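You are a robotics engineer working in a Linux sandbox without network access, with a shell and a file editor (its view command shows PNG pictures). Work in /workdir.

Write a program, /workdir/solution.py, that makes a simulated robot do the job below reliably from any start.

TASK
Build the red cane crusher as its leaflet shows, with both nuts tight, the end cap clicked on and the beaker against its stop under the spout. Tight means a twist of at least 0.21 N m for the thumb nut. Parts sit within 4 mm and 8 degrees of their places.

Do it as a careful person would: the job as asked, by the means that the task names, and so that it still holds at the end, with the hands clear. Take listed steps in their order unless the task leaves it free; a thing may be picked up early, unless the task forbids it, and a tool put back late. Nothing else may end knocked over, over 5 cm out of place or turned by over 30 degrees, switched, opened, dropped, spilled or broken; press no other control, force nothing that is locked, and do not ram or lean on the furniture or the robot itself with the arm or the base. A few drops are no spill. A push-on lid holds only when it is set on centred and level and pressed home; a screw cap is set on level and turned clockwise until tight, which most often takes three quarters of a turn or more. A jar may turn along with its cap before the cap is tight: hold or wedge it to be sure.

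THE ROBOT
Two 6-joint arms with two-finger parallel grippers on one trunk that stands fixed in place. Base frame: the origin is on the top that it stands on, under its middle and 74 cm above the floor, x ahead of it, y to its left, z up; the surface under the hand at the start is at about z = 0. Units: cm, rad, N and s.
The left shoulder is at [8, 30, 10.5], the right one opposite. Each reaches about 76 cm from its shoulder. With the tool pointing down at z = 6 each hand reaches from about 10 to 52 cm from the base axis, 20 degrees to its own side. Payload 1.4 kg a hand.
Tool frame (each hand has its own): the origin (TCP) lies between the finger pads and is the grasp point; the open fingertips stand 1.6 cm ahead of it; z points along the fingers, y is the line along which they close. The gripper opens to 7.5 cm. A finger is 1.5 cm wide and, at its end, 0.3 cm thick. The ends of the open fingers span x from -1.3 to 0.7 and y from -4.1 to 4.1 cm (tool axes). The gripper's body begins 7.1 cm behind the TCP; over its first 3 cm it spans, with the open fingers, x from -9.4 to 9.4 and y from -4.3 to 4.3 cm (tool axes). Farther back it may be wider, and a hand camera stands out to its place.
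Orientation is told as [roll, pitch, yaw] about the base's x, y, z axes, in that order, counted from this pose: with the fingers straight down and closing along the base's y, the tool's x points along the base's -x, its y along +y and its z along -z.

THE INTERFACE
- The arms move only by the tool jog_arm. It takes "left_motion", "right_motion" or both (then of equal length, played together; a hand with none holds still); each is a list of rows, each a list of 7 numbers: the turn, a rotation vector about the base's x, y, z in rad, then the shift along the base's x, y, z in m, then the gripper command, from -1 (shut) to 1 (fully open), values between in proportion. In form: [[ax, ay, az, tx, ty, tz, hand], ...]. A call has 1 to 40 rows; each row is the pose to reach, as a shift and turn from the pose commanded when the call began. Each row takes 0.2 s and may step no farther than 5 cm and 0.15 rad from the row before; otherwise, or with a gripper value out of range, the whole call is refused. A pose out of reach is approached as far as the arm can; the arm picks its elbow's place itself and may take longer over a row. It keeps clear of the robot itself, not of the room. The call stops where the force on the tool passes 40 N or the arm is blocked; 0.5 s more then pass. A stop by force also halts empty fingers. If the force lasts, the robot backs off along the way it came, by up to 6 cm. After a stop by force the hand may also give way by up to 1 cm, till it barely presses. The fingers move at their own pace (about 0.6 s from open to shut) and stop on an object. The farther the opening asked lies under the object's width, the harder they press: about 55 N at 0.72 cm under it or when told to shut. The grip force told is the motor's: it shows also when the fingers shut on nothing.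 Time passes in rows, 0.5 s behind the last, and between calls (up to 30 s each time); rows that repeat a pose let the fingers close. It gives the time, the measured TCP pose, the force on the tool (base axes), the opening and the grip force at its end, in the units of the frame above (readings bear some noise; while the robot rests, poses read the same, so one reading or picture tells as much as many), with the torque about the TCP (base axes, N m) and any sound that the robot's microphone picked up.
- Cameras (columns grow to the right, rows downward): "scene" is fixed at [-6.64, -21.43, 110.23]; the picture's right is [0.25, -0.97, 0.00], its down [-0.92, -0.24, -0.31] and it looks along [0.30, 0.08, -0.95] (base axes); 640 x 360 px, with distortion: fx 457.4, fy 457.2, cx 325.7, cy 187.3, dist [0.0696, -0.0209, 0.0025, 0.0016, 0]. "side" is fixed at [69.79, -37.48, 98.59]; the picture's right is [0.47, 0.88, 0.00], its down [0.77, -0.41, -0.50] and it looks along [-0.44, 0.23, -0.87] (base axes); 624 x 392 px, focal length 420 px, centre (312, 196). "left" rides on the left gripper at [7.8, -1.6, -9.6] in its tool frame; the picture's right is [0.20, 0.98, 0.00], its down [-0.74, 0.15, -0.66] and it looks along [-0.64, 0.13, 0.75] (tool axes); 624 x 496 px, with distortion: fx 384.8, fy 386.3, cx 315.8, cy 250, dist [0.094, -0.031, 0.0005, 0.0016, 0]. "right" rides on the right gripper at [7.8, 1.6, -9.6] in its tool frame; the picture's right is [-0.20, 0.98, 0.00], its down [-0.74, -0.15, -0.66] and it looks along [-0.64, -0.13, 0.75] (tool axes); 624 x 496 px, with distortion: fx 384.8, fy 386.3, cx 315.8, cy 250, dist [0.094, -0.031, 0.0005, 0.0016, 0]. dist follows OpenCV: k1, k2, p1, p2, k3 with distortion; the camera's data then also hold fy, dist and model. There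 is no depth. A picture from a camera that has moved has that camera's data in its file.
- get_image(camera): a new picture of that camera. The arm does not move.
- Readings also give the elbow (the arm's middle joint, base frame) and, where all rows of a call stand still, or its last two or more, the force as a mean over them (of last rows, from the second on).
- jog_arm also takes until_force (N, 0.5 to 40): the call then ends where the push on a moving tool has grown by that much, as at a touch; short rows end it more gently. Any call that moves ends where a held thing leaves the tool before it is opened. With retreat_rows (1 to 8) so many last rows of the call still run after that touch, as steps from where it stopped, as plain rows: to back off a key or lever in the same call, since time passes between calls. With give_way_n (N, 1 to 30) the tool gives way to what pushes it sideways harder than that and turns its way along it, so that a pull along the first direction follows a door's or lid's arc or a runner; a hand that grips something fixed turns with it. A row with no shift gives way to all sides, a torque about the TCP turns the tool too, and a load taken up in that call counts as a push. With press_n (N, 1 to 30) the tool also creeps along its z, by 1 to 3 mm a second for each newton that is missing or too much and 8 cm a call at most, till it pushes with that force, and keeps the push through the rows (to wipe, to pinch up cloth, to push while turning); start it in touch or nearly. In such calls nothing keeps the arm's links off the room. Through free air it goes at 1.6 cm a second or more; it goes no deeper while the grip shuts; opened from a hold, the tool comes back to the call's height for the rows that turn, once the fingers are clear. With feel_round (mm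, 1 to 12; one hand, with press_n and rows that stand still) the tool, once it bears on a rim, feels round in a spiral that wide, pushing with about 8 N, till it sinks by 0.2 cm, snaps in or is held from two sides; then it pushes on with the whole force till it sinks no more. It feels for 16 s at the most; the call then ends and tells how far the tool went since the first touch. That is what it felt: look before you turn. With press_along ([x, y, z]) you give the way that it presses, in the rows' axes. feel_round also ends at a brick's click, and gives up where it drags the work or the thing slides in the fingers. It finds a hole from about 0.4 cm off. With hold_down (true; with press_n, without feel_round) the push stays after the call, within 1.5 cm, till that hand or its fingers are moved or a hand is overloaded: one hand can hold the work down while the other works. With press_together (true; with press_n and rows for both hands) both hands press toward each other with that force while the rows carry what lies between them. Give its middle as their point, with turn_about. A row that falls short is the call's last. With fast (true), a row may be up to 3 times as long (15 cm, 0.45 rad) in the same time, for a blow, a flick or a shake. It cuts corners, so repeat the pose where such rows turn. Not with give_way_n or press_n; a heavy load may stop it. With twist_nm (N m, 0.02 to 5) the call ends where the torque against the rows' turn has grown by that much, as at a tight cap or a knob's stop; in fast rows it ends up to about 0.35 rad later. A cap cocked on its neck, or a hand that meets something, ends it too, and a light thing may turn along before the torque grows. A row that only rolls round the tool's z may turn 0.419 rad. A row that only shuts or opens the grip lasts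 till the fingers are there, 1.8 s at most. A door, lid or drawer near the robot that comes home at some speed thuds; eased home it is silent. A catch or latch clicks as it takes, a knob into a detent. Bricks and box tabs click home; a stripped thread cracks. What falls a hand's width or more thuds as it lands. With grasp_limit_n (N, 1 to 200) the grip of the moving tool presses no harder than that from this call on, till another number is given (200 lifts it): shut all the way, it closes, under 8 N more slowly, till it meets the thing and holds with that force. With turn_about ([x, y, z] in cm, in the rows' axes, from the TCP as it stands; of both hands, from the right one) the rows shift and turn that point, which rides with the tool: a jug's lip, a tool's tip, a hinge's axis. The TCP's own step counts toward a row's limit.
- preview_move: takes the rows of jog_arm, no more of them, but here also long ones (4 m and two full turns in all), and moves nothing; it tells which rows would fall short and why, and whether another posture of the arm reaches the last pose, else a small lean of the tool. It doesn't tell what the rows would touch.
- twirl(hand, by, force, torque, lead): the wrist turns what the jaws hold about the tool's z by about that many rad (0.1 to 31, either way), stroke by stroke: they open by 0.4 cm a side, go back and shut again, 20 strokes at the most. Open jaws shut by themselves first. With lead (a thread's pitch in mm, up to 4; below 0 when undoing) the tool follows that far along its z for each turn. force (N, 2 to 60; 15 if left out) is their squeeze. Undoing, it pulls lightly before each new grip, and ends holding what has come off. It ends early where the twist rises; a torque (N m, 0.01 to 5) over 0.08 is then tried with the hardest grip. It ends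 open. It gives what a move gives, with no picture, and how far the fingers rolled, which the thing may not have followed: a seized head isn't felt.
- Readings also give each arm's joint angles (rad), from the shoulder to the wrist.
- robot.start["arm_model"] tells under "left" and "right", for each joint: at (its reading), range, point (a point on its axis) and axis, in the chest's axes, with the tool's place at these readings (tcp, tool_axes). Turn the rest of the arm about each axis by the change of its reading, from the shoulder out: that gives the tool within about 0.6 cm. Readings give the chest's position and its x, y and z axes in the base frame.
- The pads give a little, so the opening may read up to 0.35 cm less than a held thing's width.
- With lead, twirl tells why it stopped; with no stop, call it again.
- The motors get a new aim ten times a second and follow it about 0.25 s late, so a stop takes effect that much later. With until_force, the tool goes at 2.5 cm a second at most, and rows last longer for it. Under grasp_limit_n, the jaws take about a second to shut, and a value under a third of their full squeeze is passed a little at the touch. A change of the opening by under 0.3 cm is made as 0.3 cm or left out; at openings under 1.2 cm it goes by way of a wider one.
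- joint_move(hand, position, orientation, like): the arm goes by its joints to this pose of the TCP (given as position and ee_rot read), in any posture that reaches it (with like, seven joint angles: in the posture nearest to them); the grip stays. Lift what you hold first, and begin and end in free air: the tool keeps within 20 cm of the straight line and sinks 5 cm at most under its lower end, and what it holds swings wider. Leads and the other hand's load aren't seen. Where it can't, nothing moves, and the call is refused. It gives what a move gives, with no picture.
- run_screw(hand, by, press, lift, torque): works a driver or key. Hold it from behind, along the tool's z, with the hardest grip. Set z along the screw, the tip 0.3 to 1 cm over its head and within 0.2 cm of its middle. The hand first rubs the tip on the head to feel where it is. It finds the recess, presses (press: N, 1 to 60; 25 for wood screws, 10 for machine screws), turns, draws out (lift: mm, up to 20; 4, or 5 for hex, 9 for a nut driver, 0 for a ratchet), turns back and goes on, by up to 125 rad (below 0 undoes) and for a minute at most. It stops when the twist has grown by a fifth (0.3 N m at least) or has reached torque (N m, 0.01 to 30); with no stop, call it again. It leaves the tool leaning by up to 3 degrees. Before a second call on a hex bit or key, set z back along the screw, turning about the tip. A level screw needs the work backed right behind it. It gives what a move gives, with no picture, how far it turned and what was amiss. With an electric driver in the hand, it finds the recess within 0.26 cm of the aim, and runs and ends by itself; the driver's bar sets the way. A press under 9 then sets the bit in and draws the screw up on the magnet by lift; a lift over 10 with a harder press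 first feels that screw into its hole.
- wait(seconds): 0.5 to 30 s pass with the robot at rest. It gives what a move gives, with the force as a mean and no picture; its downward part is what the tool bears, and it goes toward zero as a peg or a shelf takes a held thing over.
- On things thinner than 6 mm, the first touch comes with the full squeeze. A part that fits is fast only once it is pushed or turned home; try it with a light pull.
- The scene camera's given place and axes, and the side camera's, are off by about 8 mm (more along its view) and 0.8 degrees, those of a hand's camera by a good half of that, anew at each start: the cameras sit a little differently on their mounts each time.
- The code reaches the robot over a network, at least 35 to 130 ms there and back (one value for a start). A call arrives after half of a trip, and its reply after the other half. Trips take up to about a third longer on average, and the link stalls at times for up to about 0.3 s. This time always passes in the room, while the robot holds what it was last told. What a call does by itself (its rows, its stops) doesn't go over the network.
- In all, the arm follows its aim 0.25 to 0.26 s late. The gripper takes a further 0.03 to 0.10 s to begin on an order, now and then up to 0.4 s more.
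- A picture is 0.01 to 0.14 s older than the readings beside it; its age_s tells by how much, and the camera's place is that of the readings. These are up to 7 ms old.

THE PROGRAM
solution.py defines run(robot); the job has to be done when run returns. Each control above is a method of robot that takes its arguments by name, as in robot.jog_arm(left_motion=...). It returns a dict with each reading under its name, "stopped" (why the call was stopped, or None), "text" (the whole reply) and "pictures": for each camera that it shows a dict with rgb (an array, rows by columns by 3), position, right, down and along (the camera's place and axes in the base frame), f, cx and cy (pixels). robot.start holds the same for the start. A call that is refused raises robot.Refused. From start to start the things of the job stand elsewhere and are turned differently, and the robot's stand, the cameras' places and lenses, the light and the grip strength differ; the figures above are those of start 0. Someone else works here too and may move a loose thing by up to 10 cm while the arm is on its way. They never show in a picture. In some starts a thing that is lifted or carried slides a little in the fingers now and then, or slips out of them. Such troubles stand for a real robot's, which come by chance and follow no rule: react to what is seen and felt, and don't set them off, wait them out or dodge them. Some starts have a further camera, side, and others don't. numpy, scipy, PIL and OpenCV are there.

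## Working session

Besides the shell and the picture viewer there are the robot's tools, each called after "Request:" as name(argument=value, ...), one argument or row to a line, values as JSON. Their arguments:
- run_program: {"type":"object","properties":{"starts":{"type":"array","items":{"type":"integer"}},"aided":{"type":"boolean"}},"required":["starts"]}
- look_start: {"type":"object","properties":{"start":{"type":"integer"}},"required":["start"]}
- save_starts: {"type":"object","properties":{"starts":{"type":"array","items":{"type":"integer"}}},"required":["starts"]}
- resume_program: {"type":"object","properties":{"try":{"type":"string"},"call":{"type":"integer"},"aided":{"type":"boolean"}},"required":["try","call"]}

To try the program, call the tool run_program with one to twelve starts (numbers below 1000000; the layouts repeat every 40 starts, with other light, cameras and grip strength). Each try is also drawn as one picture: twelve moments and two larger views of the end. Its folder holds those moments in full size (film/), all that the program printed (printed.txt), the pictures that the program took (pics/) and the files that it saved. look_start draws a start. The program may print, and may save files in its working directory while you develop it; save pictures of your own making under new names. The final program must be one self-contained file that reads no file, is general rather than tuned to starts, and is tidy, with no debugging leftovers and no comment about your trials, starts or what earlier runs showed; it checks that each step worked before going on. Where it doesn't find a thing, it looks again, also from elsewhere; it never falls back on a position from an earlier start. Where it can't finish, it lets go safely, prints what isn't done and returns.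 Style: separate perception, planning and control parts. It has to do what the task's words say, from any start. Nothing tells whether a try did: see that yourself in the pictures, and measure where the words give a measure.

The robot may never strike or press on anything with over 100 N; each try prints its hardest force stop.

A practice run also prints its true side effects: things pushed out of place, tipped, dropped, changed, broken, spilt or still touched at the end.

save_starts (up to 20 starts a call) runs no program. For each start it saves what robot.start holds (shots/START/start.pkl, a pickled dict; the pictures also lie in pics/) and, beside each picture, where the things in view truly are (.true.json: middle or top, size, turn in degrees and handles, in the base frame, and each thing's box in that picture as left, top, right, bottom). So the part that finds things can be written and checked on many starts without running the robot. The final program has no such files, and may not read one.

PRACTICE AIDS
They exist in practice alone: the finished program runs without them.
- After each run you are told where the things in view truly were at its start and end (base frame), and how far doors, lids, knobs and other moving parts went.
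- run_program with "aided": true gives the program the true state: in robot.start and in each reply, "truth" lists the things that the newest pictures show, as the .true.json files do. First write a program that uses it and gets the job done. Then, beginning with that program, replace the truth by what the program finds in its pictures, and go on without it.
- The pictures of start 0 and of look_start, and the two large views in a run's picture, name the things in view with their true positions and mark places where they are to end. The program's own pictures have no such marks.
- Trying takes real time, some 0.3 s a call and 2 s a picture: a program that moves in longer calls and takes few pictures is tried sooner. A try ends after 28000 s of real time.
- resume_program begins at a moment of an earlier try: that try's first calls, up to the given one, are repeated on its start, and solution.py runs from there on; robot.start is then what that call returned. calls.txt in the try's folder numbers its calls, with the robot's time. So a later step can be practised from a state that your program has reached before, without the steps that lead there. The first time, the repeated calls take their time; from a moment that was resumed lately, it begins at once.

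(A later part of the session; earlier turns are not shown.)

```bash
cd /workdir && cat dev/why.py | head -40; cat > tmp/pl1.py <<'EOF'
import sys;sys.argv=['x']+sys.argv[1:]
exec(open('/workdir/dev/fake.py').read())
def rng_(m):
    d=LEANS[m]/DEG
    return '%d..%d'%(d.min(),d.max()) if len(d) else '-'
for f in sorted(glob.glob('/workdir/tmp/G*.pkl'),key=lambda f:int(f.split('G')[1][:-4])):
    s=int(f.split('G')[1][:-4]);W=fake(s);S=W.scene
    if not S.loose(PLATE): print(s,'none');continue
    for seat in SEATS[:8]: force(W,seat)
    part=S.loose(PLATE)[0];H=Handling(W.arms,S,part);seat=SEATS[8];g=PLATE.grips[0]
    take=H.efforts(H.start,(0*Z,2.5*Z));at=S.base.frame.at@pose(seat.place)
    full=H.efforts(at,way_in(S,seat));low=H.efforts(at,np.outer((0,2,4.0),Z))
    out=[]
    for h in HANDS:
        t=take[h,g];res=[]
        for tilt in (0,10,15,20):
            best=np.full(t.shape,np.inf)
            for a in np.arange(8)*np.pi/4 if tilt else [0]:
                top=shifted(turn_about(carry(at,(0,1.65,0)),rot_about(heading(a),tilt*DEG))@at,7.4*Z)
                best=np.minimum(best,H.efforts(top,[0*Z])[h,g])
            res.append(int(np.isfinite(t+best+low[h,g]).sum()))
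        out.append(f'{h[0]} take {rng_(np.isfinite(t[:,0]))}/{rng_(np.isfinite(t[:,1]))} low {rng_(np.isfinite(low[h,g][:,0]))}/{rng_(np.isfinite(low[h,g][:,1]))} {res}')
    print(s,'%d,%d,%d'%(*at[:2,3],yaw_of(at)/DEG),*out,sep=' | ',flush=True)
EOF
python3 tmp/pl1.py; python3 - <<'EOF'
import pickle
d=pickle.load(open('/workdir/shots/0/start.pkl','rb'));print([j['range'] for j in d['arm_model']['left']['joints']] if 'joints' in d['arm_model']['left'] else d['arm_model']['left'].keys())
EOF
```

```text
exec(open('/workdir/dev/fake.py').read())
def upto(s,k,keep=None):
    """scene with seats before k filled by the easiest parts"""
    W=fake(s)
    for seat in SEATS[:k]:
        L=W.scene.loose(seat.kind)
        def ease(p):
            H=Handling(W.arms,W.scene,p);return H._merged(H.efforts(H.start,(0*Z,2.5*Z))).min()-5*p.frame.at[2,2]
        if len(L)>1 and seat.kind is SEATS[k].kind:
            p=min(L,key=ease);p.sit(seat,W.scene.base)
        else: force(W,seat)
    return W
def name_of(S,solid):
    for p in [S.base]+S.parts:
        for i,x in enumerate(p.solids()):
            if np.allclose(x.at,solid.at): return f'{p.kind.name}{i}'
    for n,L in (('board',S.boards),('stand',S.stands)):
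        for j,(sh,f) in enumerate(L):
            for i,x in enumerate(sh.rough):
                if np.allclose(f.at@x.at,solid.at): return f'{n}{j}.{i}'
    return 'trunk/clutter'
def why(W,part,at,shifts):
    H=Handling(W.arms,W.scene,part)
    for (hand,grip),sp in H.spaces.items():
        holds,poss=holds_for(part.kind,grip);tools=at@holds
        ends=carry(tools,[[9,0,-10.7],[-9.4,0,-7]])[...,2];p2=poss&(ends.min(-1)>1)&(tools[...,2,2]<.2)&(np.abs(tools[...,2,1])<.5)
        T=tools[p2];q=np.array([sp.arm.joints_for(shifted(T,s)) for s in shifts]);ok=sp.arm.room(q).min(0)>.04
        if not ok.any(): print('   ',hand,grip.point,poss.sum(),p2.sum(),'unreachable');continue
        g=np.array([sp.clearance(x[ok],1.5,SLOPE) for x in q]);b=g.min(0).argmax();qq=q[g[:,b].argmin()][ok][b]
        pts,r=sp.arm.balls(qq,sp.riding);r=r+SLOPE*np.maximum(np.r_[norm(sp.riding[:,:3]),np.full(len(r)-len(sp.riding),30)]-2.5,0)
        D=[(x.distance(pts)-r) for x in H.solids+TRUNK[:-1]]+[pts[:,2]-r];i=int(np.argmin([d.min() for d in D]));j=D[i].argmin()
        L=np.broadcast_to(LEANS[:,None],p2.shape)[p2][ok]
        print('   ',hand,grip.point,poss.sum(),p2.sum(),ok.sum(),(g.min(0)>0).sum(),'best %.2f'%g.min(0).max(),'lean %.0f'%(L[b]/DEG),name_of(W.scene,(H.solids+TRUNK)[i]) if i<len(D)-1 else 'table','%.2f'%D[i].min(),sp.riding[j,:3].round(1) if j<len(sp.riding) else 'arm',sorted(set((L[g.min(0)>0]/DEG).round().astype(int).tolist())))
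if sys.argv[0].endswith('why.py'):
    for a in sys.argv[1:]:
        s,k,*mode=a.split(':');s=int(s);k=int(k);W=upto(s,k);seat=SEATS[k]
        for p in W.scene.loose(seat.kind):
            H=Handling(W.arms,W.scene,p)
            if 't' in mode or not mode and np.isinf(H._merged(H.efforts(H.start,(0*Z,way_off(W.scene,p))))).all():
                print(s,p.kind.name,p.middle(),'axis',p.frame.at[:3,2],'base',W.scene.base.frame.at[:2,3],round(yaw_of(W.scene.base.frame.at)/DEG),way_off(W.scene,p));why(W,p,H.start,(0*Z,way_off(W.scene,p)))
0 | 22,-7,106 | l take -/- low -/22..67 [0, 0, 0, 0] | r take -29..45/-22..29 low 37..67/-37..-37 [0, 2, 2, 2]
1 | 22,-3,24 | l take -/- low -/- [0, 0, 0, 0] | r take -37..45/-37..22 low 14..67/- [3, 5, 5, 5]
2 | 36,20,-92 | l take 29..45/- low -/- [0, 0, 0, 0] | r take -37..-14/-14..45 low -/59..67 [0, 0, 0, 0]
3 | 31,4,-90 | l take -/- low 22..67/- [0, 0, 0, 0] | r take -37..45/-29..45 low -/29..67 [2, 3, 3, 3]
4 | 37,-5,-92 | l take -/- low 37..67/- [0, 0, 0, 0] | r take -37..45/-14..29 low -/29..67 [0, 1, 1, 1]
5 | 31,-7,-92 | l take -/- low 37..67/- [0, 0, 0, 0] | r take -37..45/-37..22 low -37..-29/29..67 [2, 2, 2, 2]
6 | 26,19,159 | l take 29..45/- low -/14..67 [0, 0, 0, 0] | r take -29..-7/-7..37 low -/- [0, 0, 0, 0]
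7 | 26,-19,173 | l take -/- low -/67..67 [0, 0, 0, 0] | r take -14..7/-37..14 low -/22..67 [0, 0, 0, 0]
8 | 32,-6,-88 | l take -/- low 29..67/- [0, 0, 0, 0] | r take -37..45/-37..29 low -37..-29/29..67 [2, 3, 3, 3]
9 | 28,19,152 | l take 22..45/- low -/14..67 [0, 0, 0, 0] | r take -37..0/0..45 low -/- [0, 0, 0, 0]
10 | 21,7,166 | l take 45..45/- low -/22..67 [0, 0, 0, 0] | r take -37..14/-22..45 low -/- [0, 0, 0, 0]
11 | 24,-6,-94 | l take -/- low 29..67/- [0, 0, 0, 0] | r take -37..45/-29..22 low -/22..67 [0, 1, 1, 1]
12 | 26,28,-92 | l take 7..37/- low -/- [0, 0, 0, 0] | r take -/-7..45 low -/59..67 [0, 0, 0, 0]
13 | 27,10,127 | l take -/- low -/22..67 [0, 0, 0, 0] | r take -29..-22/-22..-7 low 59..67/- [0, 0, 0, 0]
14 | 28,3,88 | l take -/- low -/22..67 [0, 0, 0, 0] | r take -37..37/-29..45 low 29..67/- [1, 2, 2, 2]
15 | 28,-3,-25 | l take -/- low 22..67/- [0, 0, 0, 0] | r take -29..45/-37..29 low -/- [0, 0, 0, 0]
16 | 33,-17,-80 | l take -/- low 45..67/- [0, 0, 0, 0] | r take 0..45/-37..-7 low -/- [0, 0, 0, 0]
17 | 29,-18,168 | l take -/- low -/59..67 [0, 0, 0, 0] | r take -14..-7/- low -/22..67 [0, 0, 0, 0]
18 | 27,-13,-26 | l take -/- low 37..67/- [0, 0, 0, 0] | r take -22..37/- low 37..45/-37..-37 [0, 1, 1, 1]
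19 | 33,-6,-93 | l take -/- low 37..67/- [0, 0, 0, 0] | r take -/- low -/22..67 [0, 0, 0, 0]
20 | 24,-2,88 | l take -/- low -/22..67 [0, 0, 0, 0] | r take -37..45/-29..37 low 22..67/- [3, 4, 4, 4]
21 | 32,-7,-90 | l take -/- low 37..67/- [0, 0, 0, 0] | r take -37..45/-22..22 low -37..-22/22..67 [2, 4, 4, 4]
22 | 23,28,81 | l take 0..45/- low -/- [0, 0, 0, 0] | r take -/0..45 low 59..67/- [0, 0, 0, 0]
23 | 26,5,176 | l take 45..45/- low -37..-37/22..67 [0, 0, 0, 0] | r take -37..22/-29..45 low -37..-29/45..67 [0, 3, 3, 3]
24 | 22,-11,-158 | l take -/- low -/- [0, 0, 0, 0] | r take -37..45/-37..22 low -/14..67 [1, 2, 2, 2]
25 | 22,3,11 | l take -/- low -/- [0, 0, 0, 0] | r take -37..37/-29..45 low 29..67/-37..-29 [2, 3, 3, 3]
26 | 33,-17,-90 | l take -/- low 45..67/- [0, 0, 0, 0] | r take -14..0/- low -37..-37/- [0, 0, 0, 0]
27 | 27,-20,-167 | l take -/- low -/- [0, 0, 0, 0] | r take -7..45/-29..7 low -/22..67 [0, 0, 0, 0]
30 | 29,3,-91 | l take -/- low 22..67/- [0, 0, 0, 0] | r take -37..45/-29..45 low -/29..67 [2, 3, 3, 3]
34 | 22,-6,89 | l take -/- low -/22..67 [0, 0, 0, 0] | r take -37..45/-29..22 low 14..67/- [4, 5, 5, 5]
37 | 32,21,-93 | l take 22..45/- low -/- [0, 0, 0, 0] | r take -37..0/-7..45 low -/52..67 [0, 0, 0, 0]
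dict_keys(['at', 'range', 'point', 'axis', 'slides', 'tcp', 'tool_axes'])
```

```bash
cd /workdir && sed -n 40,60p dev/why.py; python3 - <<'EOF'
import re
s=open('/workdir/dev/why.py').read()
s=s.replace("D=[(x.distance(pts)-r) for x in H.solids+TRUNK[:-1]]+[pts[:,2]-r]","D=[(x.distance(pts)-r) for x in H.solids]+[(x.distance(pts)-r-1.2*x.round)[:-7] for x in TRUNK]+[(pts[:,2]-r)[:len(sp.riding)+2]]")
open('/workdir/dev/why.py','w').write(s)
EOF
python3 dev/why.py 11:19:s 12:19:s 3:11 15:11 21:11 0:13 20:13 30:18 22:17 2>&1 | cut -c1-190
```

```text
                print(s,p.kind.name,p.middle(),'axis',p.frame.at[:3,2],'base',W.scene.base.frame.at[:2,3],round(yaw_of(W.scene.base.frame.at)/DEG),way_off(W.scene,p));why(W,p,H.start,(0*Z,way_off(W.scene,p)))
        if 's' in mode: print(s,'seat',W.scene.base.frame.at[:2,3],round(yaw_of(W.scene.base.frame.at)/DEG));why(W,p,W.scene.base.frame.at@pose(seat.place),way_in(W.scene,seat))
11 seat [21.79 -6.66] -94
    left (0, 0, 3.4) 1152 384 186 0 best -0.20 lean -7 base3 -0.20 [ 0.2  3.5 -2.3] []
    right (0, 0, 3.4) 1152 384 213 0 best -0.20 lean -7 trunk/clutter -0.20 [-7.9  4.  -5.9] []
12 seat [23.12 28.53] -93
    left (0, 0, 3.4) 1152 384 214 0 best -1.43 lean -52 base0 -0.13 [-7.9 -4.  -5.9] []
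    right (0, 0, 3.4) 1152 384 26 0 best -0.62 lean 60 trunk/clutter -0.62 [-0.2  3.9 -4.4] []
3 bush [15.54 43.67  0.85] axis [ 0. -0.  1.] base [28.05  4.12] -91 [0.  0.  2.5]
    left (0, 0, 1.4) 1152 312 202 0 best -0.41 lean 7 board0.0 -0.41 [ 0.4 -1.7  1.5] []
    left (0, 0, 0.45) 432 0 unreachable
    right (0, 0, 1.4) 1152 312 unreachable
    right (0, 0, 0.45) 432 0 unreachable
15 bush [16.39 25.74  0.92] axis [-0.08  0.    1.  ] base [26.95 -6.19] -26 [0.  0.  2.5]
    left (0, 0, 1.4) 1152 312 186 0 best -0.02 lean -15 board0.0 -0.02 [-0.3 -1.7  1.5] []
    left (0, 0, 0.45) 432 0 unreachable
    right (0, 0, 1.4) 1152 312 28 0 best -0.26 lean 30 board0.0 -0.26 [ 0.7 -1.7  1.5] []
    right (0, 0, 0.45) 432 0 unreachable
21 bush [13.35 28.59  0.85] axis [-0.  0. -1.] base [29.45 -7.78] -91 [0.  0.  2.5]
    left (0, 0, 1.4) 1152 312 168 0 best -0.22 lean 150 board0.0 -0.05 [-2.2 -2.  -1. ] []
    left (0, 0, 0.45) 432 312 167 0 best -0.12 lean 150 trunk/clutter 0.45 [0.7 1.3 1.5] []
    right (0, 0, 1.4) 1152 312 22 0 best -0.09 lean 150 board0.0 -0.09 [-2.2  2.  -1. ] []
    right (0, 0, 0.45) 432 312 21 0 best -0.13 lean -135 trunk/clutter -0.13 [-5.5  2.2 -4.4] []
0 thumb nut [ 15.66 -37.52   1.47] axis [-1.    0.05  0.  ] base [25.12 -6.18] 106 [0.  0.  2.5]
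    left (0, 0, 1.0) 1152 130 unreachable
    right (0, 0, 1.0) 1152 130 71 0 best -0.06 lean -90 table -0.06 [ 0.7 -1.9  1.5] []
20 thumb nut [ 15.84 -35.39   1.17] axis [-0.65  0.15  0.75] base [27.45 -2.61] 88 [0.  0.  2.5]
    left (0, 0, 1.0) 1152 179 unreachable
    right (0, 0, 1.0) 1152 179 74 0 best -1.74 lean -75 board1.0 -1.74 [-7.9 -3.  -5.9] []
30 end cap [ 16.42 -42.03   0.62] axis [0. 0. 1.] base [26.29  3.97] -92 [0.  0.  2.5]
    left (0, 0, 0.75) 1152 312 unreachable
    right (0, 0, 0.75) 1152 312 200 0 best -0.58 lean 7 board1.0 -0.58 [ 0.6 -1.7  1.1] []
22 crank [31.01 15.6   1.29] axis [-0.11  0.99  0.02] base [26.38 28.5 ] 82 [0.  0.  2.5]
    left (0, 0, 1.3) 316 0 unreachable
    left (8.8, 0, 4.2) 829 86 59 0 best -0.27 lean 98 base0 -0.27 [-0.3  1.6  1.5] []
    right (0, 0, 1.3) 316 0 unreachable
    right (8.8, 0, 4.2) 829 86 14 0 best -0.26 lean 128 base0 -0.26 [-0.3  1.6  1.1] []
```

```bash
cd /workdir && python3 dev/why.py 0:5 4:5 8:5 16:5 18:5 24:5 19:8 2>&1 | cut -c1-170
```

```text
0 short roll [48.61  8.54  2.16] axis [-0.09 -1.   -0.01] base [25.12 -6.18] 106 [0.  0.  2.5]
    left (0, 0, 5.0) 1032 132 58 0 best -3.74 lean -82 trunk/clutter -3.74 [-0.3 -2.6  1.5] []
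    left (0, 0, 6.4) 1056 134 59 0 best -3.23 lean -82 trunk/clutter -3.23 [-0.3 -2.6  1.5] []
    left (0, 0, 9.3) 528 65 14 0 best -1.43 lean 60 trunk/clutter -1.43 [-0.3  1.1  1.5] []
    right (0, 0, 5.0) 1032 132 13 0 best -3.77 lean -75 trunk/clutter -3.77 [-0.3 -2.6  1.5] []
    right (0, 0, 6.4) 1056 134 15 0 best -3.24 lean -68 trunk/clutter -3.24 [-0.3 -2.6  1.5] []
    right (0, 0, 9.3) 528 65 14 0 best -1.43 lean -68 trunk/clutter -1.43 [-0.3 -1.1  1.5] []
4 short roll [40.97  8.52  2.19] axis [ 0.92 -0.39  0.01] base [34.24 -5.21] -93 [0.  0.  2.5]
    left (0, 0, 5.0) 1032 132 43 0 best -0.30 lean 105 table -0.30 [0.7 2.6 1.5] []
    left (0, 0, 6.4) 1056 134 42 0 best -0.17 lean 105 base5 -0.17 [-2.8 -3.5 -4.4] []
    left (0, 0, 9.3) 528 67 14 0 best -0.26 lean 105 stand0.0 -0.26 [-8.2  3.2 -7.2] []
    right (0, 0, 5.0) 1032 132 44 0 best -0.36 lean -112 base0 -0.36 [0.7 2.6 1.5] []
    right (0, 0, 6.4) 1056 134 42 0 best -0.46 lean -120 base0 -0.46 [-0.3  2.6  1.5] []
    right (0, 0, 9.3) 528 67 7 0 best -1.46 lean 98 base4 -1.46 [-0.4 -1.1 -7.2] []
8 short roll [33.49  7.2   2.17] axis [-1.   -0.02 -0.02] base [29.1  -6.58] -88 [0.  0.  2.5]
    left (0, 0, 5.0) 1032 132 48 0 best -0.61 lean -90 board0.0 -0.61 [0.6 2.7 0.7] []
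    left (0, 0, 6.4) 1056 135 49 0 best -0.56 lean -82 board0.0 -0.56 [0.  2.7 1.1] []
    left (0, 0, 9.3) 528 64 28 0 best -1.34 lean 68 base6 -1.34 [-0.4  2.1 -5.9] []
    right (0, 0, 5.0) 1032 132 39 0 best -0.63 lean -68 board0.0 -0.63 [0.2 2.7 0.7] []
    right (0, 0, 6.4) 1056 135 49 0 best -0.91 lean -68 beaker0 -0.91 [-0.2  3.5 -4.4] []
    right (0, 0, 9.3) 528 64 40 0 best -1.07 lean 60 base0 -1.07 [-7.9  2.1 -5.9] []
16 short roll [32.82 -3.44  2.38] axis [-0.8  -0.58 -0.15] base [ 30.02 -17.79] -80 [0.  0.  2.5]
    left (0, 0, 5.0) 1032 135 75 0 best -0.43 lean -128 base0 -0.43 [ 0.  -2.6  1.5] []
    left (0, 0, 6.4) 1056 135 76 0 best -0.53 lean -128 base0 -0.53 [-0.3 -2.6  1.5] []
    left (0, 0, 9.3) 528 50 29 0 best -0.65 lean 90 base0 -0.65 [-0.3  1.1  1.5] []
    right (0, 0, 5.0) 1032 135 43 0 best -0.67 lean -98 beaker0 -0.67 [-1.5  3.5 -4.4] []
    right (0, 0, 6.4) 1056 135 43 0 best -0.64 lean -90 beaker0 -0.64 [-2.8  3.5 -4.4] []
    right (0, 0, 9.3) 528 50 15 0 best -0.91 lean -60 base0 -0.91 [ 0.7 -1.1  1.5] []
18 short roll [53.7  21.73  2.39] axis [-1.   -0.07  0.  ] base [ 25.63 -16.19] -26 [0.  0.  2.5]
    left (0, 0, 5.0) 1032 106 26 0 best -1.64 lean -38 board0.0 -1.64 [  9.   -1.8 -10.7] []
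    left (0, 0, 6.4) 1056 112 28 0 best -1.13 lean -45 board0.3 -1.13 [  9.   -1.8 -10.7] []
    left (0, 0, 9.3) 528 53 20 0 best -0.25 lean -45 stand1.6 -0.25 [-7.9  2.1 -5.9] []
    right (0, 0, 5.0) 1032 106 unreachable
    right (0, 0, 6.4) 1056 112 unreachable
    right (0, 0, 9.3) 528 53 unreachable
24 short roll [32.68  0.36  2.14] axis [ 0. -1.  0.] base [21.14 -8.69] -158 [0.  0.  2.5]
    left (0, 0, 5.0) 1032 104 41 0 best -0.12 lean 112 base0 -0.12 [-0.9 -2.7  0.7] []
    left (0, 0, 6.4) 1056 104 39 0 best -0.24 lean 135 base0 -0.24 [ 0.7 -2.6  1.5] []
    left (0, 0, 9.3) 528 52 17 0 best -0.78 lean 105 base5 -0.78 [-5.5 -1.9 -4.4] []
    right (0, 0, 5.0) 1032 104 37 0 best -0.29 lean -98 base0 -0.29 [ 0.5  2.8 -0.1] []
    right (0, 0, 6.4) 1056 104 37 0 best -0.10 lean -82 base0 -0.10 [0.7 2.6 1.5] []
    right (0, 0, 9.3) 528 52 20 0 best -0.89 lean -68 base5 -0.89 [-0.4  3.2 -7.2] []
19 top plate [ 37.88 -41.     2.08] axis [-0.12  0.04  0.99] base [30.53 -6.32] -93 [0.  0.  2.5]
    left (0, 0, 0.4) 64 26 unreachable
    right (0, 0, 0.4) 64 26 23 0 best -0.24 lean 30 board1.0 -0.24 [0.7 3.5 1.5] []
```

```bash
cd /workdir && cat > dev/top.py <<'EOF'
"""top.py START[:x:y] ... : top views of cached scenes"""
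exec(open('/workdir/dev/fake.py').read())
def top(S,c,half,px=330,title=''):
    im=np.full((px,px,3),255,np.uint8);k=px/(2*half)
    to=lambda p:np.round((np.c_[c[1]-p[:,1],c[0]-p[:,0]]*k+px/2)*16).astype(np.int32)
    def draw(s,col):
        rim=np.concatenate([heading(np.arange(16)*np.pi/8)+e*Z for e in(-1,1)])
        P=carry(s.at,(rim if s.round else lattice(*[(-1,1)]*3))*s.half);cv2.polylines(im,[cv2.convexHull(to(P))],True,col,1,cv2.LINE_AA,4)
    for sh,f in S.boards: [draw(s.moved(f.at),(0,140,200)) for s in sh.rough]
    for sh,f in S.stands: [draw(s.moved(f.at),(150,150,150)) for s in sh.rough]
    for s in S.clutter: draw(s,(255,0,255))
    for s in TRUNK[:5]+TRUNK[-1:]: draw(s,(0,0,0))
    for s in S.base.solids(): draw(s,(0,0,220))
    for p in S.parts: [draw(s,(200,60,0)) for s in p.solids()]
    cv2.putText(im,title,(3,14),0,.5,(0,0,0));cv2.rectangle(im,(0,0),(px-1,px-1),(0,0,0));return im
if sys.argv[0].endswith('top.py'):
    ims=[]
    for a in sys.argv[1:]:
        s,x,y=a.split(':');ims.append(top(fake(int(s)).scene,(float(x),float(y)),15,title=a))
    while len(ims)%4: ims.append(0*ims[0])
    cv2.imwrite('/workdir/tmp/a.png',np.vstack([np.hstack(ims[i:i+4]) for i in range(0,len(ims),4)]))
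EOF
python3 dev/top.py 3:15.5:43.7 15:16.4:25.7 21:13.4:28.6 0:15.7:-37.5 20:15.8:-35.4 30:16.4:-42 22:31:15.6 0:48.6:8.5 4:41:8.5 8:33.5:7.2 16:32.8:-3.4 18:53.7:21.7 24:32.7:0.4 19:37.9:-41 11:16:-6 12:17.5:28.5
```

```text
(no output)
```

View /workdir/tmp/a.png

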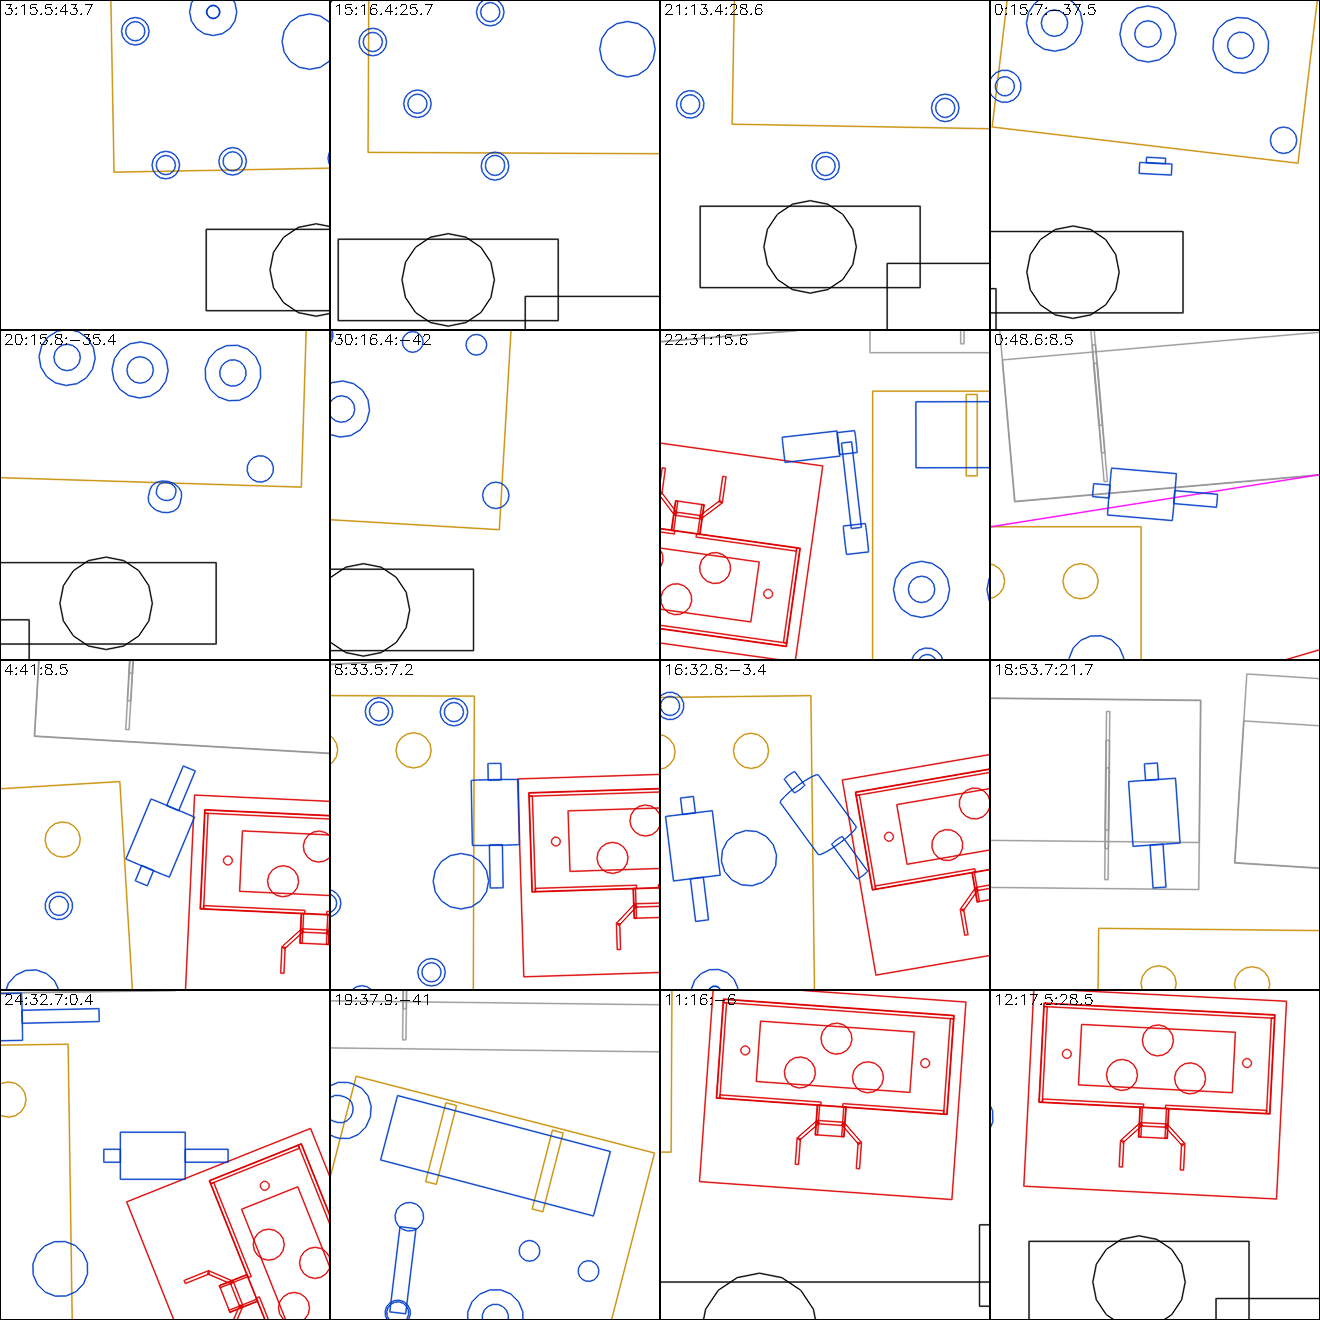

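```bash
cd /workdir && sed -n 1,235p src/f_find.py
```

```text
# ======================================================================================================================
# Perception: finding things on the table
# ======================================================================================================================

TINTS = ("red", "brass", "grey", "black", "odd", "pale", "ribbed", "plumb")


def ramp(values, low, high):
    return np.clip((values - low) / (high - low), 0, 1)


def disc(radius):
    return cv2.getStructuringElement(cv2.MORPH_ELLIPSE, (2 * int(round(radius)) + 1,) * 2)


class Chart:
    """A grid over a part of the table."""

    def __init__(self, xs, ys, pitch):
        self.low, self.pitch = np.array([xs[0], ys[0]], float), pitch
        axes = [np.arange(*span, pitch) for span in (xs, ys)]
        self.places = lattice(*axes).reshape(len(axes[0]), -1, 2)

    def points(self, z):
        return np.dstack([self.places, np.full(self.places.shape[:2], z)])

    def read(self, values, points):
        cells = (np.reshape(points, (-1, np.shape(points)[-1]))[:, :2] - self.low) / self.pitch
        return ndimage.map_coordinates(values, cells.T, order=1, mode="nearest").reshape(np.shape(points)[:-1])

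    def peaks(self, values, least, apart):
        """Places and values of the peaks, the highest first."""
        top = (values >= cv2.dilate(values, disc(apart / self.pitch))) & (values > least)
        order = np.argsort(-values[top])
        return list(zip(self.places[top][order], values[top][order]))


def wood_hues(pictures):
    """For each hand, the warmth and the reddishness of the table's wood in its pictures."""
    points, found = Chart((10, 44), (-50, 60), 1.5).points(0.5).reshape(-1, 3), {}
    for picture in pictures:
        pixels = picture.project(points[picture.shows(points)])[0]
        if len(pixels):
            found.setdefault(picture.hand, []).append(sample(picture.hues(), pixels[None])[0, :, :2])
    return tuple(tuple(np.median(np.concatenate(found.get(hand) or found[OTHER[hand]]), 0)) for hand in HANDS)


@functools.lru_cache(10)
def tints_of(picture, wood):
    """How much (0 to 255) each pixel has of each of the tints, and last whether it is clear of the robot."""
    warmth, red, light = cv2.split(picture.hues() - np.float32([*wood[HANDS.index(picture.hand)], 0]))
    small = np.clip(cv2.resize(light, None, fx=0.25, fy=0.25) * 45, 0, 255).astype(np.uint8)
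    shade = cv2.resize(cv2.medianBlur(small, 31), tuple(picture.size)) / np.float32(45) - light
    ridges = picture.ridges()[BORDER:-BORDER, BORDER:-BORDER]
    down = -picture.frame.world()[2, :3]
    away = (np.dstack(np.meshgrid(*map(np.arange, picture.size))) - picture.centre) * down[2] - picture.focal * down[:2]
    angle = 2 * np.arctan2(away[..., 1], away[..., 0], dtype=np.float32)
    plumb = cv2.dilate(-ridges[..., 0] * np.cos(angle) - ridges[..., 1] * np.sin(angle), disc(2))
    ribs = cv2.magnitude(*cv2.split(cv2.blur(ridges, (17, 17))))
    tints = [ramp(red, 0.17, 0.32), ramp(-red, 0.07, 0.22), ramp(-warmth, 0.17, 0.33),
             ramp(shade, 0.1, 0.45) * ramp(-warmth, 0.05, 0.22), ramp(cv2.magnitude(warmth, 1.5 * red), 0.18, 0.3),
             ramp(-warmth, -0.12, 0.18), ramp(ribs, 0.25, 0.5), ramp(plumb, 0.3, 0.9), np.ones_like(red)]
    clear = picture.clear_of_robot()
    return np.array([(tint * clear).astype(np.uint8) for tint in tints])


def cover(kind, wood, at, picture, reach=0, step=2):
    """For each shift in a picture, by how much a part's silhouette takes in more of its tint than the ring round it
    does, weighed like an edge of the ring's length."""
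    hulls = [picture.project(carry(at, corners))[0] / step for corners in kind.hulls]
    low = np.concatenate(hulls).min(0) - 8 / step
    size = np.minimum(np.concatenate(hulls).max(0) + 8 / step - low, 400).astype(int) + 1
    inside = np.zeros(size[::-1], np.uint8)
    for pixels in hulls:
        cv2.fillConvexPoly(inside, cv2.convexHull(np.int32(8 * (pixels - low))), 1, shift=3)
    ring = cv2.dilate(inside, disc(6 / step)) - cv2.dilate(inside, disc(1 / step))
    *tints, clear = (cv2.warpAffine(tints_of(picture, wood)[k], np.c_[np.eye(2) / step, reach - low], size + 2 * reach)
                     for k in [TINTS.index(tint) for tint in kind.signs[:2]] + [-1])
    (own, area), (near, rim) = ([cv2.matchTemplate(layer, zone, cv2.TM_CCORR) / 255 for layer in (np.max(tints, 0), clear)]
                                for zone in (inside, ring))
    return (own / (area + 5) - near / (rim + 5)) * rim * np.float32(step ** 2 / 25)


def overview(pictures, wood, chart, levels, screens=(), asides=0.0):
    """The mean tints that the pictures show at the chart's points on each level, and how well these are seen. Where a
    level's aside is not zero, a tint has to show so far to the left and to the right of a point."""
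    sums = np.zeros((len(levels), *chart.places.shape[:2], len(TINTS) + 1), np.float32)
    for picture in pictures:
        eye = picture.eye()
        for level_sums, (z, aside) in zip(sums, np.broadcast(levels, asides)):
            rays = chart.points(z) - eye
            near = rays @ picture.frame.world()[:3, 2] > 0.65 * norm(rays)
            rays = rays[near]
            pixels = picture.project([eye + rays + step * unit(np.cross(rays, Z)) for step in {-aside, aside}])[0]
            weights = np.all((pixels > 2) & (pixels < picture.size - 3), (0, 2)) * np.minimum(1, 34 / norm(rays)) ** 2.5
            weights *= ramp(-unit(rays)[:, 2], 0.2, 0.6)
            weights[weights > 0] *= unhidden(eye + rays[weights > 0], eye, screens)
            columns, rows = np.clip(np.round(pixels).astype(int), 0, picture.size - 1).T
            level_sums[near] += tints_of(picture, wood)[:, rows, columns].min(-1).T * (weights[:, None] / 255)
    return dict(zip(TINTS, np.moveaxis(sums[..., :-1] / (sums[..., -1:] + 0.03), -1, 0))), sums[..., -1]


def find_rectangle(chart, values, half, angles, xs, ys, band=2.0):
    """The best fit, and its pose, of a rectangle whose values are higher than those round it, with its middle within
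    the given spans."""
    count = int((np.hypot(*half) + band) / chart.pitch)
    offsets, best = lattice(*[np.arange(-count, count + 1) * chart.pitch] * 2), (-1.0, None)
    allowed = np.all((chart.places > (xs[0], ys[0])) & (chart.places < (xs[1], ys[1])), -1)
    for angle in angles:
        beyond = (np.abs(offsets @ rot_about(Z, angle)[:2, :2]) - half).max(1).reshape(2 * count + 1, -1)
        inside, rim = (beyond < 0) & (beyond > -2 * band), (beyond > 0) & (beyond < band)
        kernel = (inside / inside.sum() - rim / rim.sum()).astype(np.float32)
        fit = cv2.filter2D(values, -1, kernel, borderType=cv2.BORDER_REPLICATE)[allowed]
        if fit.max() > best[0]:
            best = fit.max(), pose((*chart.places[allowed][fit.argmax()], 0)) @ spin(angle)
    return best


def find_tray(pictures):
    """The pose of the base's red tray on the table, roughly and but for half a turn."""
    chart = Chart((6, 52), (-36, 46), 0.5)
    tints, seen = overview(pictures, wood_hues(pictures), chart, [8.3])
    redness = (tints["red"][0] - 0.3) * ramp(seen[0], 0, 0.3)
    fit, at = find_rectangle(chart, redness, (10.5, 4.5), np.arange(0, 180, 3) * DEG, (10, 46), (-32, 42), 2.5)
    if fit < 0.15:
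        raise Trouble("the crusher's base is not to be seen")
    return at


def find_base(pictures):
    """The base's pose, as far as roughly calibrated pictures tell it."""
    tray = find_tray(pictures)

    def turned(angle):
        return Frame(tray @ spin(angle) @ pose((0, -3.2, 0)), doubt(DEG, 1.0))

    def fit(frame):
        found = [Outline(picture, BASE.shape, frame).scores(20) for picture in best]
        return sum(scores.max() for scores, _ in found) / (1 + sum(weight for _, weight in found))

    best = sorted(pictures, key=lambda picture: -Outline(picture, BASE.shape, turned(0)).share)[:6]
    angle = max(np.add.outer((0, 180), np.arange(-8, 9, 2)).ravel() * DEG, key=lambda a: fit(turned(a)))
    frame = max((turned(angle + more * DEG) for more in (-1, 0, 1)), key=fit)
    if fit(frame) < 0.25:
        raise Trouble("the crusher's base is not to be seen")
    return frame.at


@dataclass(eq=False)
class Part:
    kind: Kind
    frame: Frame
    seat: Seat = None

    def solids(self):
        return [solid.moved(self.frame.world()) for solid in self.kind.shape.rough]

    def screens(self):
        """Its solids that surely hide what lies behind them."""
        at = self.frame.world()
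        return [solid.moved(at) for solid in self.kind.shape.fine if solid.half.max() > 0.5 and solid.half.min() > 0.2]

    def middle(self):
        return carry(self.frame.world(), self.kind.shape.middle)

    def sit(self, seat, base, spread=1.0):
        """Makes the part ride in a seat of the base, turned about its axis as it is."""
        at = pose(seat.place) @ spin(yaw_of(inverse(base.frame.at) @ self.frame.world()))
        cov = doubt(np.array([2 * spread, 2 * spread, 3]) * DEG, np.array([0.15, 0.15, 0.3]) * spread)
        self.frame, self.seat = Frame(at, cov, base.frame), seat

    def loosen(self, at):
        self.frame, self.seat = Frame(at, doubt(3 * DEG, 0.2)), None


@dataclass(eq=False)
class Scene:
    """What stands on the table. `boards` and `stands` hold shapes with their frames."""
    base: Part = None
    wood: tuple = None
    boards: list = field(default_factory=list)
    stands: list = field(default_factory=list)
    clutter: list = field(default_factory=list)
    parts: list = field(default_factory=list)

    def things(self, without):
        return [part for part in [self.base] + self.parts if part and part not in without]

    def fixtures(self):
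        return self.clutter + [s.moved(frame.at) for shape, frame in self.boards + self.stands for s in shape.rough]

    def solids(self, without=()):
        return self.fixtures() + [s for part in self.things(without) for s in part.solids()]

    def screens(self, without=()):
        """The solids that surely hide what lies behind them."""
        return ([s.moved(frame.at) for shape, frame in self.stands for s in shape.rough[:1] + shape.rough[2:]]
                + [s for part in self.things(without) for s in part.screens()])

    def fitted(self, seat):
        return next((part for part in self.parts if part.seat is seat), None)

    def loose(self, kind):
        return [part for part in self.parts if part.kind is kind and not part.seat]

    def missing(self):
        return [kind for kind, count in COUNTS.items() if sum(part.kind is kind for part in self.parts) < count]

    def walls(self):
        """The tall solids that stay where they are."""
        return [solid for solid in self.solids(self.parts) + TRUNK[:-1] if solid.at[2, 3] + solid.half[2] > 3.2]

    def is_open(self, point, in_nook):
        """Whether a point lies clear of the walls and before the leaflets, or else in the nook behind one."""
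        for _, frame in self.stands:
            x, y, _ = carry(inverse(frame.at), point)
            if abs(y) < 22 and (x > 0 if abs(yaw_of(frame.at)) < 1 else x < (7 if in_nook else 18)):
                return False
        return min(solid.distance(point) for solid in self.walls()) > 0.5

    def floors(self, below):
        """The boxes, lower than a height, on whose tops parts may lie."""
        boxes = [solid.moved(frame.at) for shape, frame in self.boards for solid in shape.rough if not solid.round]
        boxes += [shape.rough[1].moved(frame.at) for shape, frame in self.stands] + self.base.solids()[:3:2]
        boxes += [part.solids()[0] for part in self.parts if part.kind is PLATE]
        return [box for box in boxes if box.at[2, 3] + box.half[2] < below]

    def ground(self, points, below=2.5):
        """The heights of the surfaces under points."""
        heights = np.zeros(np.shape(points)[:-1])
        for box in self.floors(below):
            over = np.all(np.abs(carry(inverse(box.at), points)[..., :2]) < box.half[:2], -1)
            heights = np.maximum(heights, over * (box.at[2, 3] + box.half[2]))
        return heights
```

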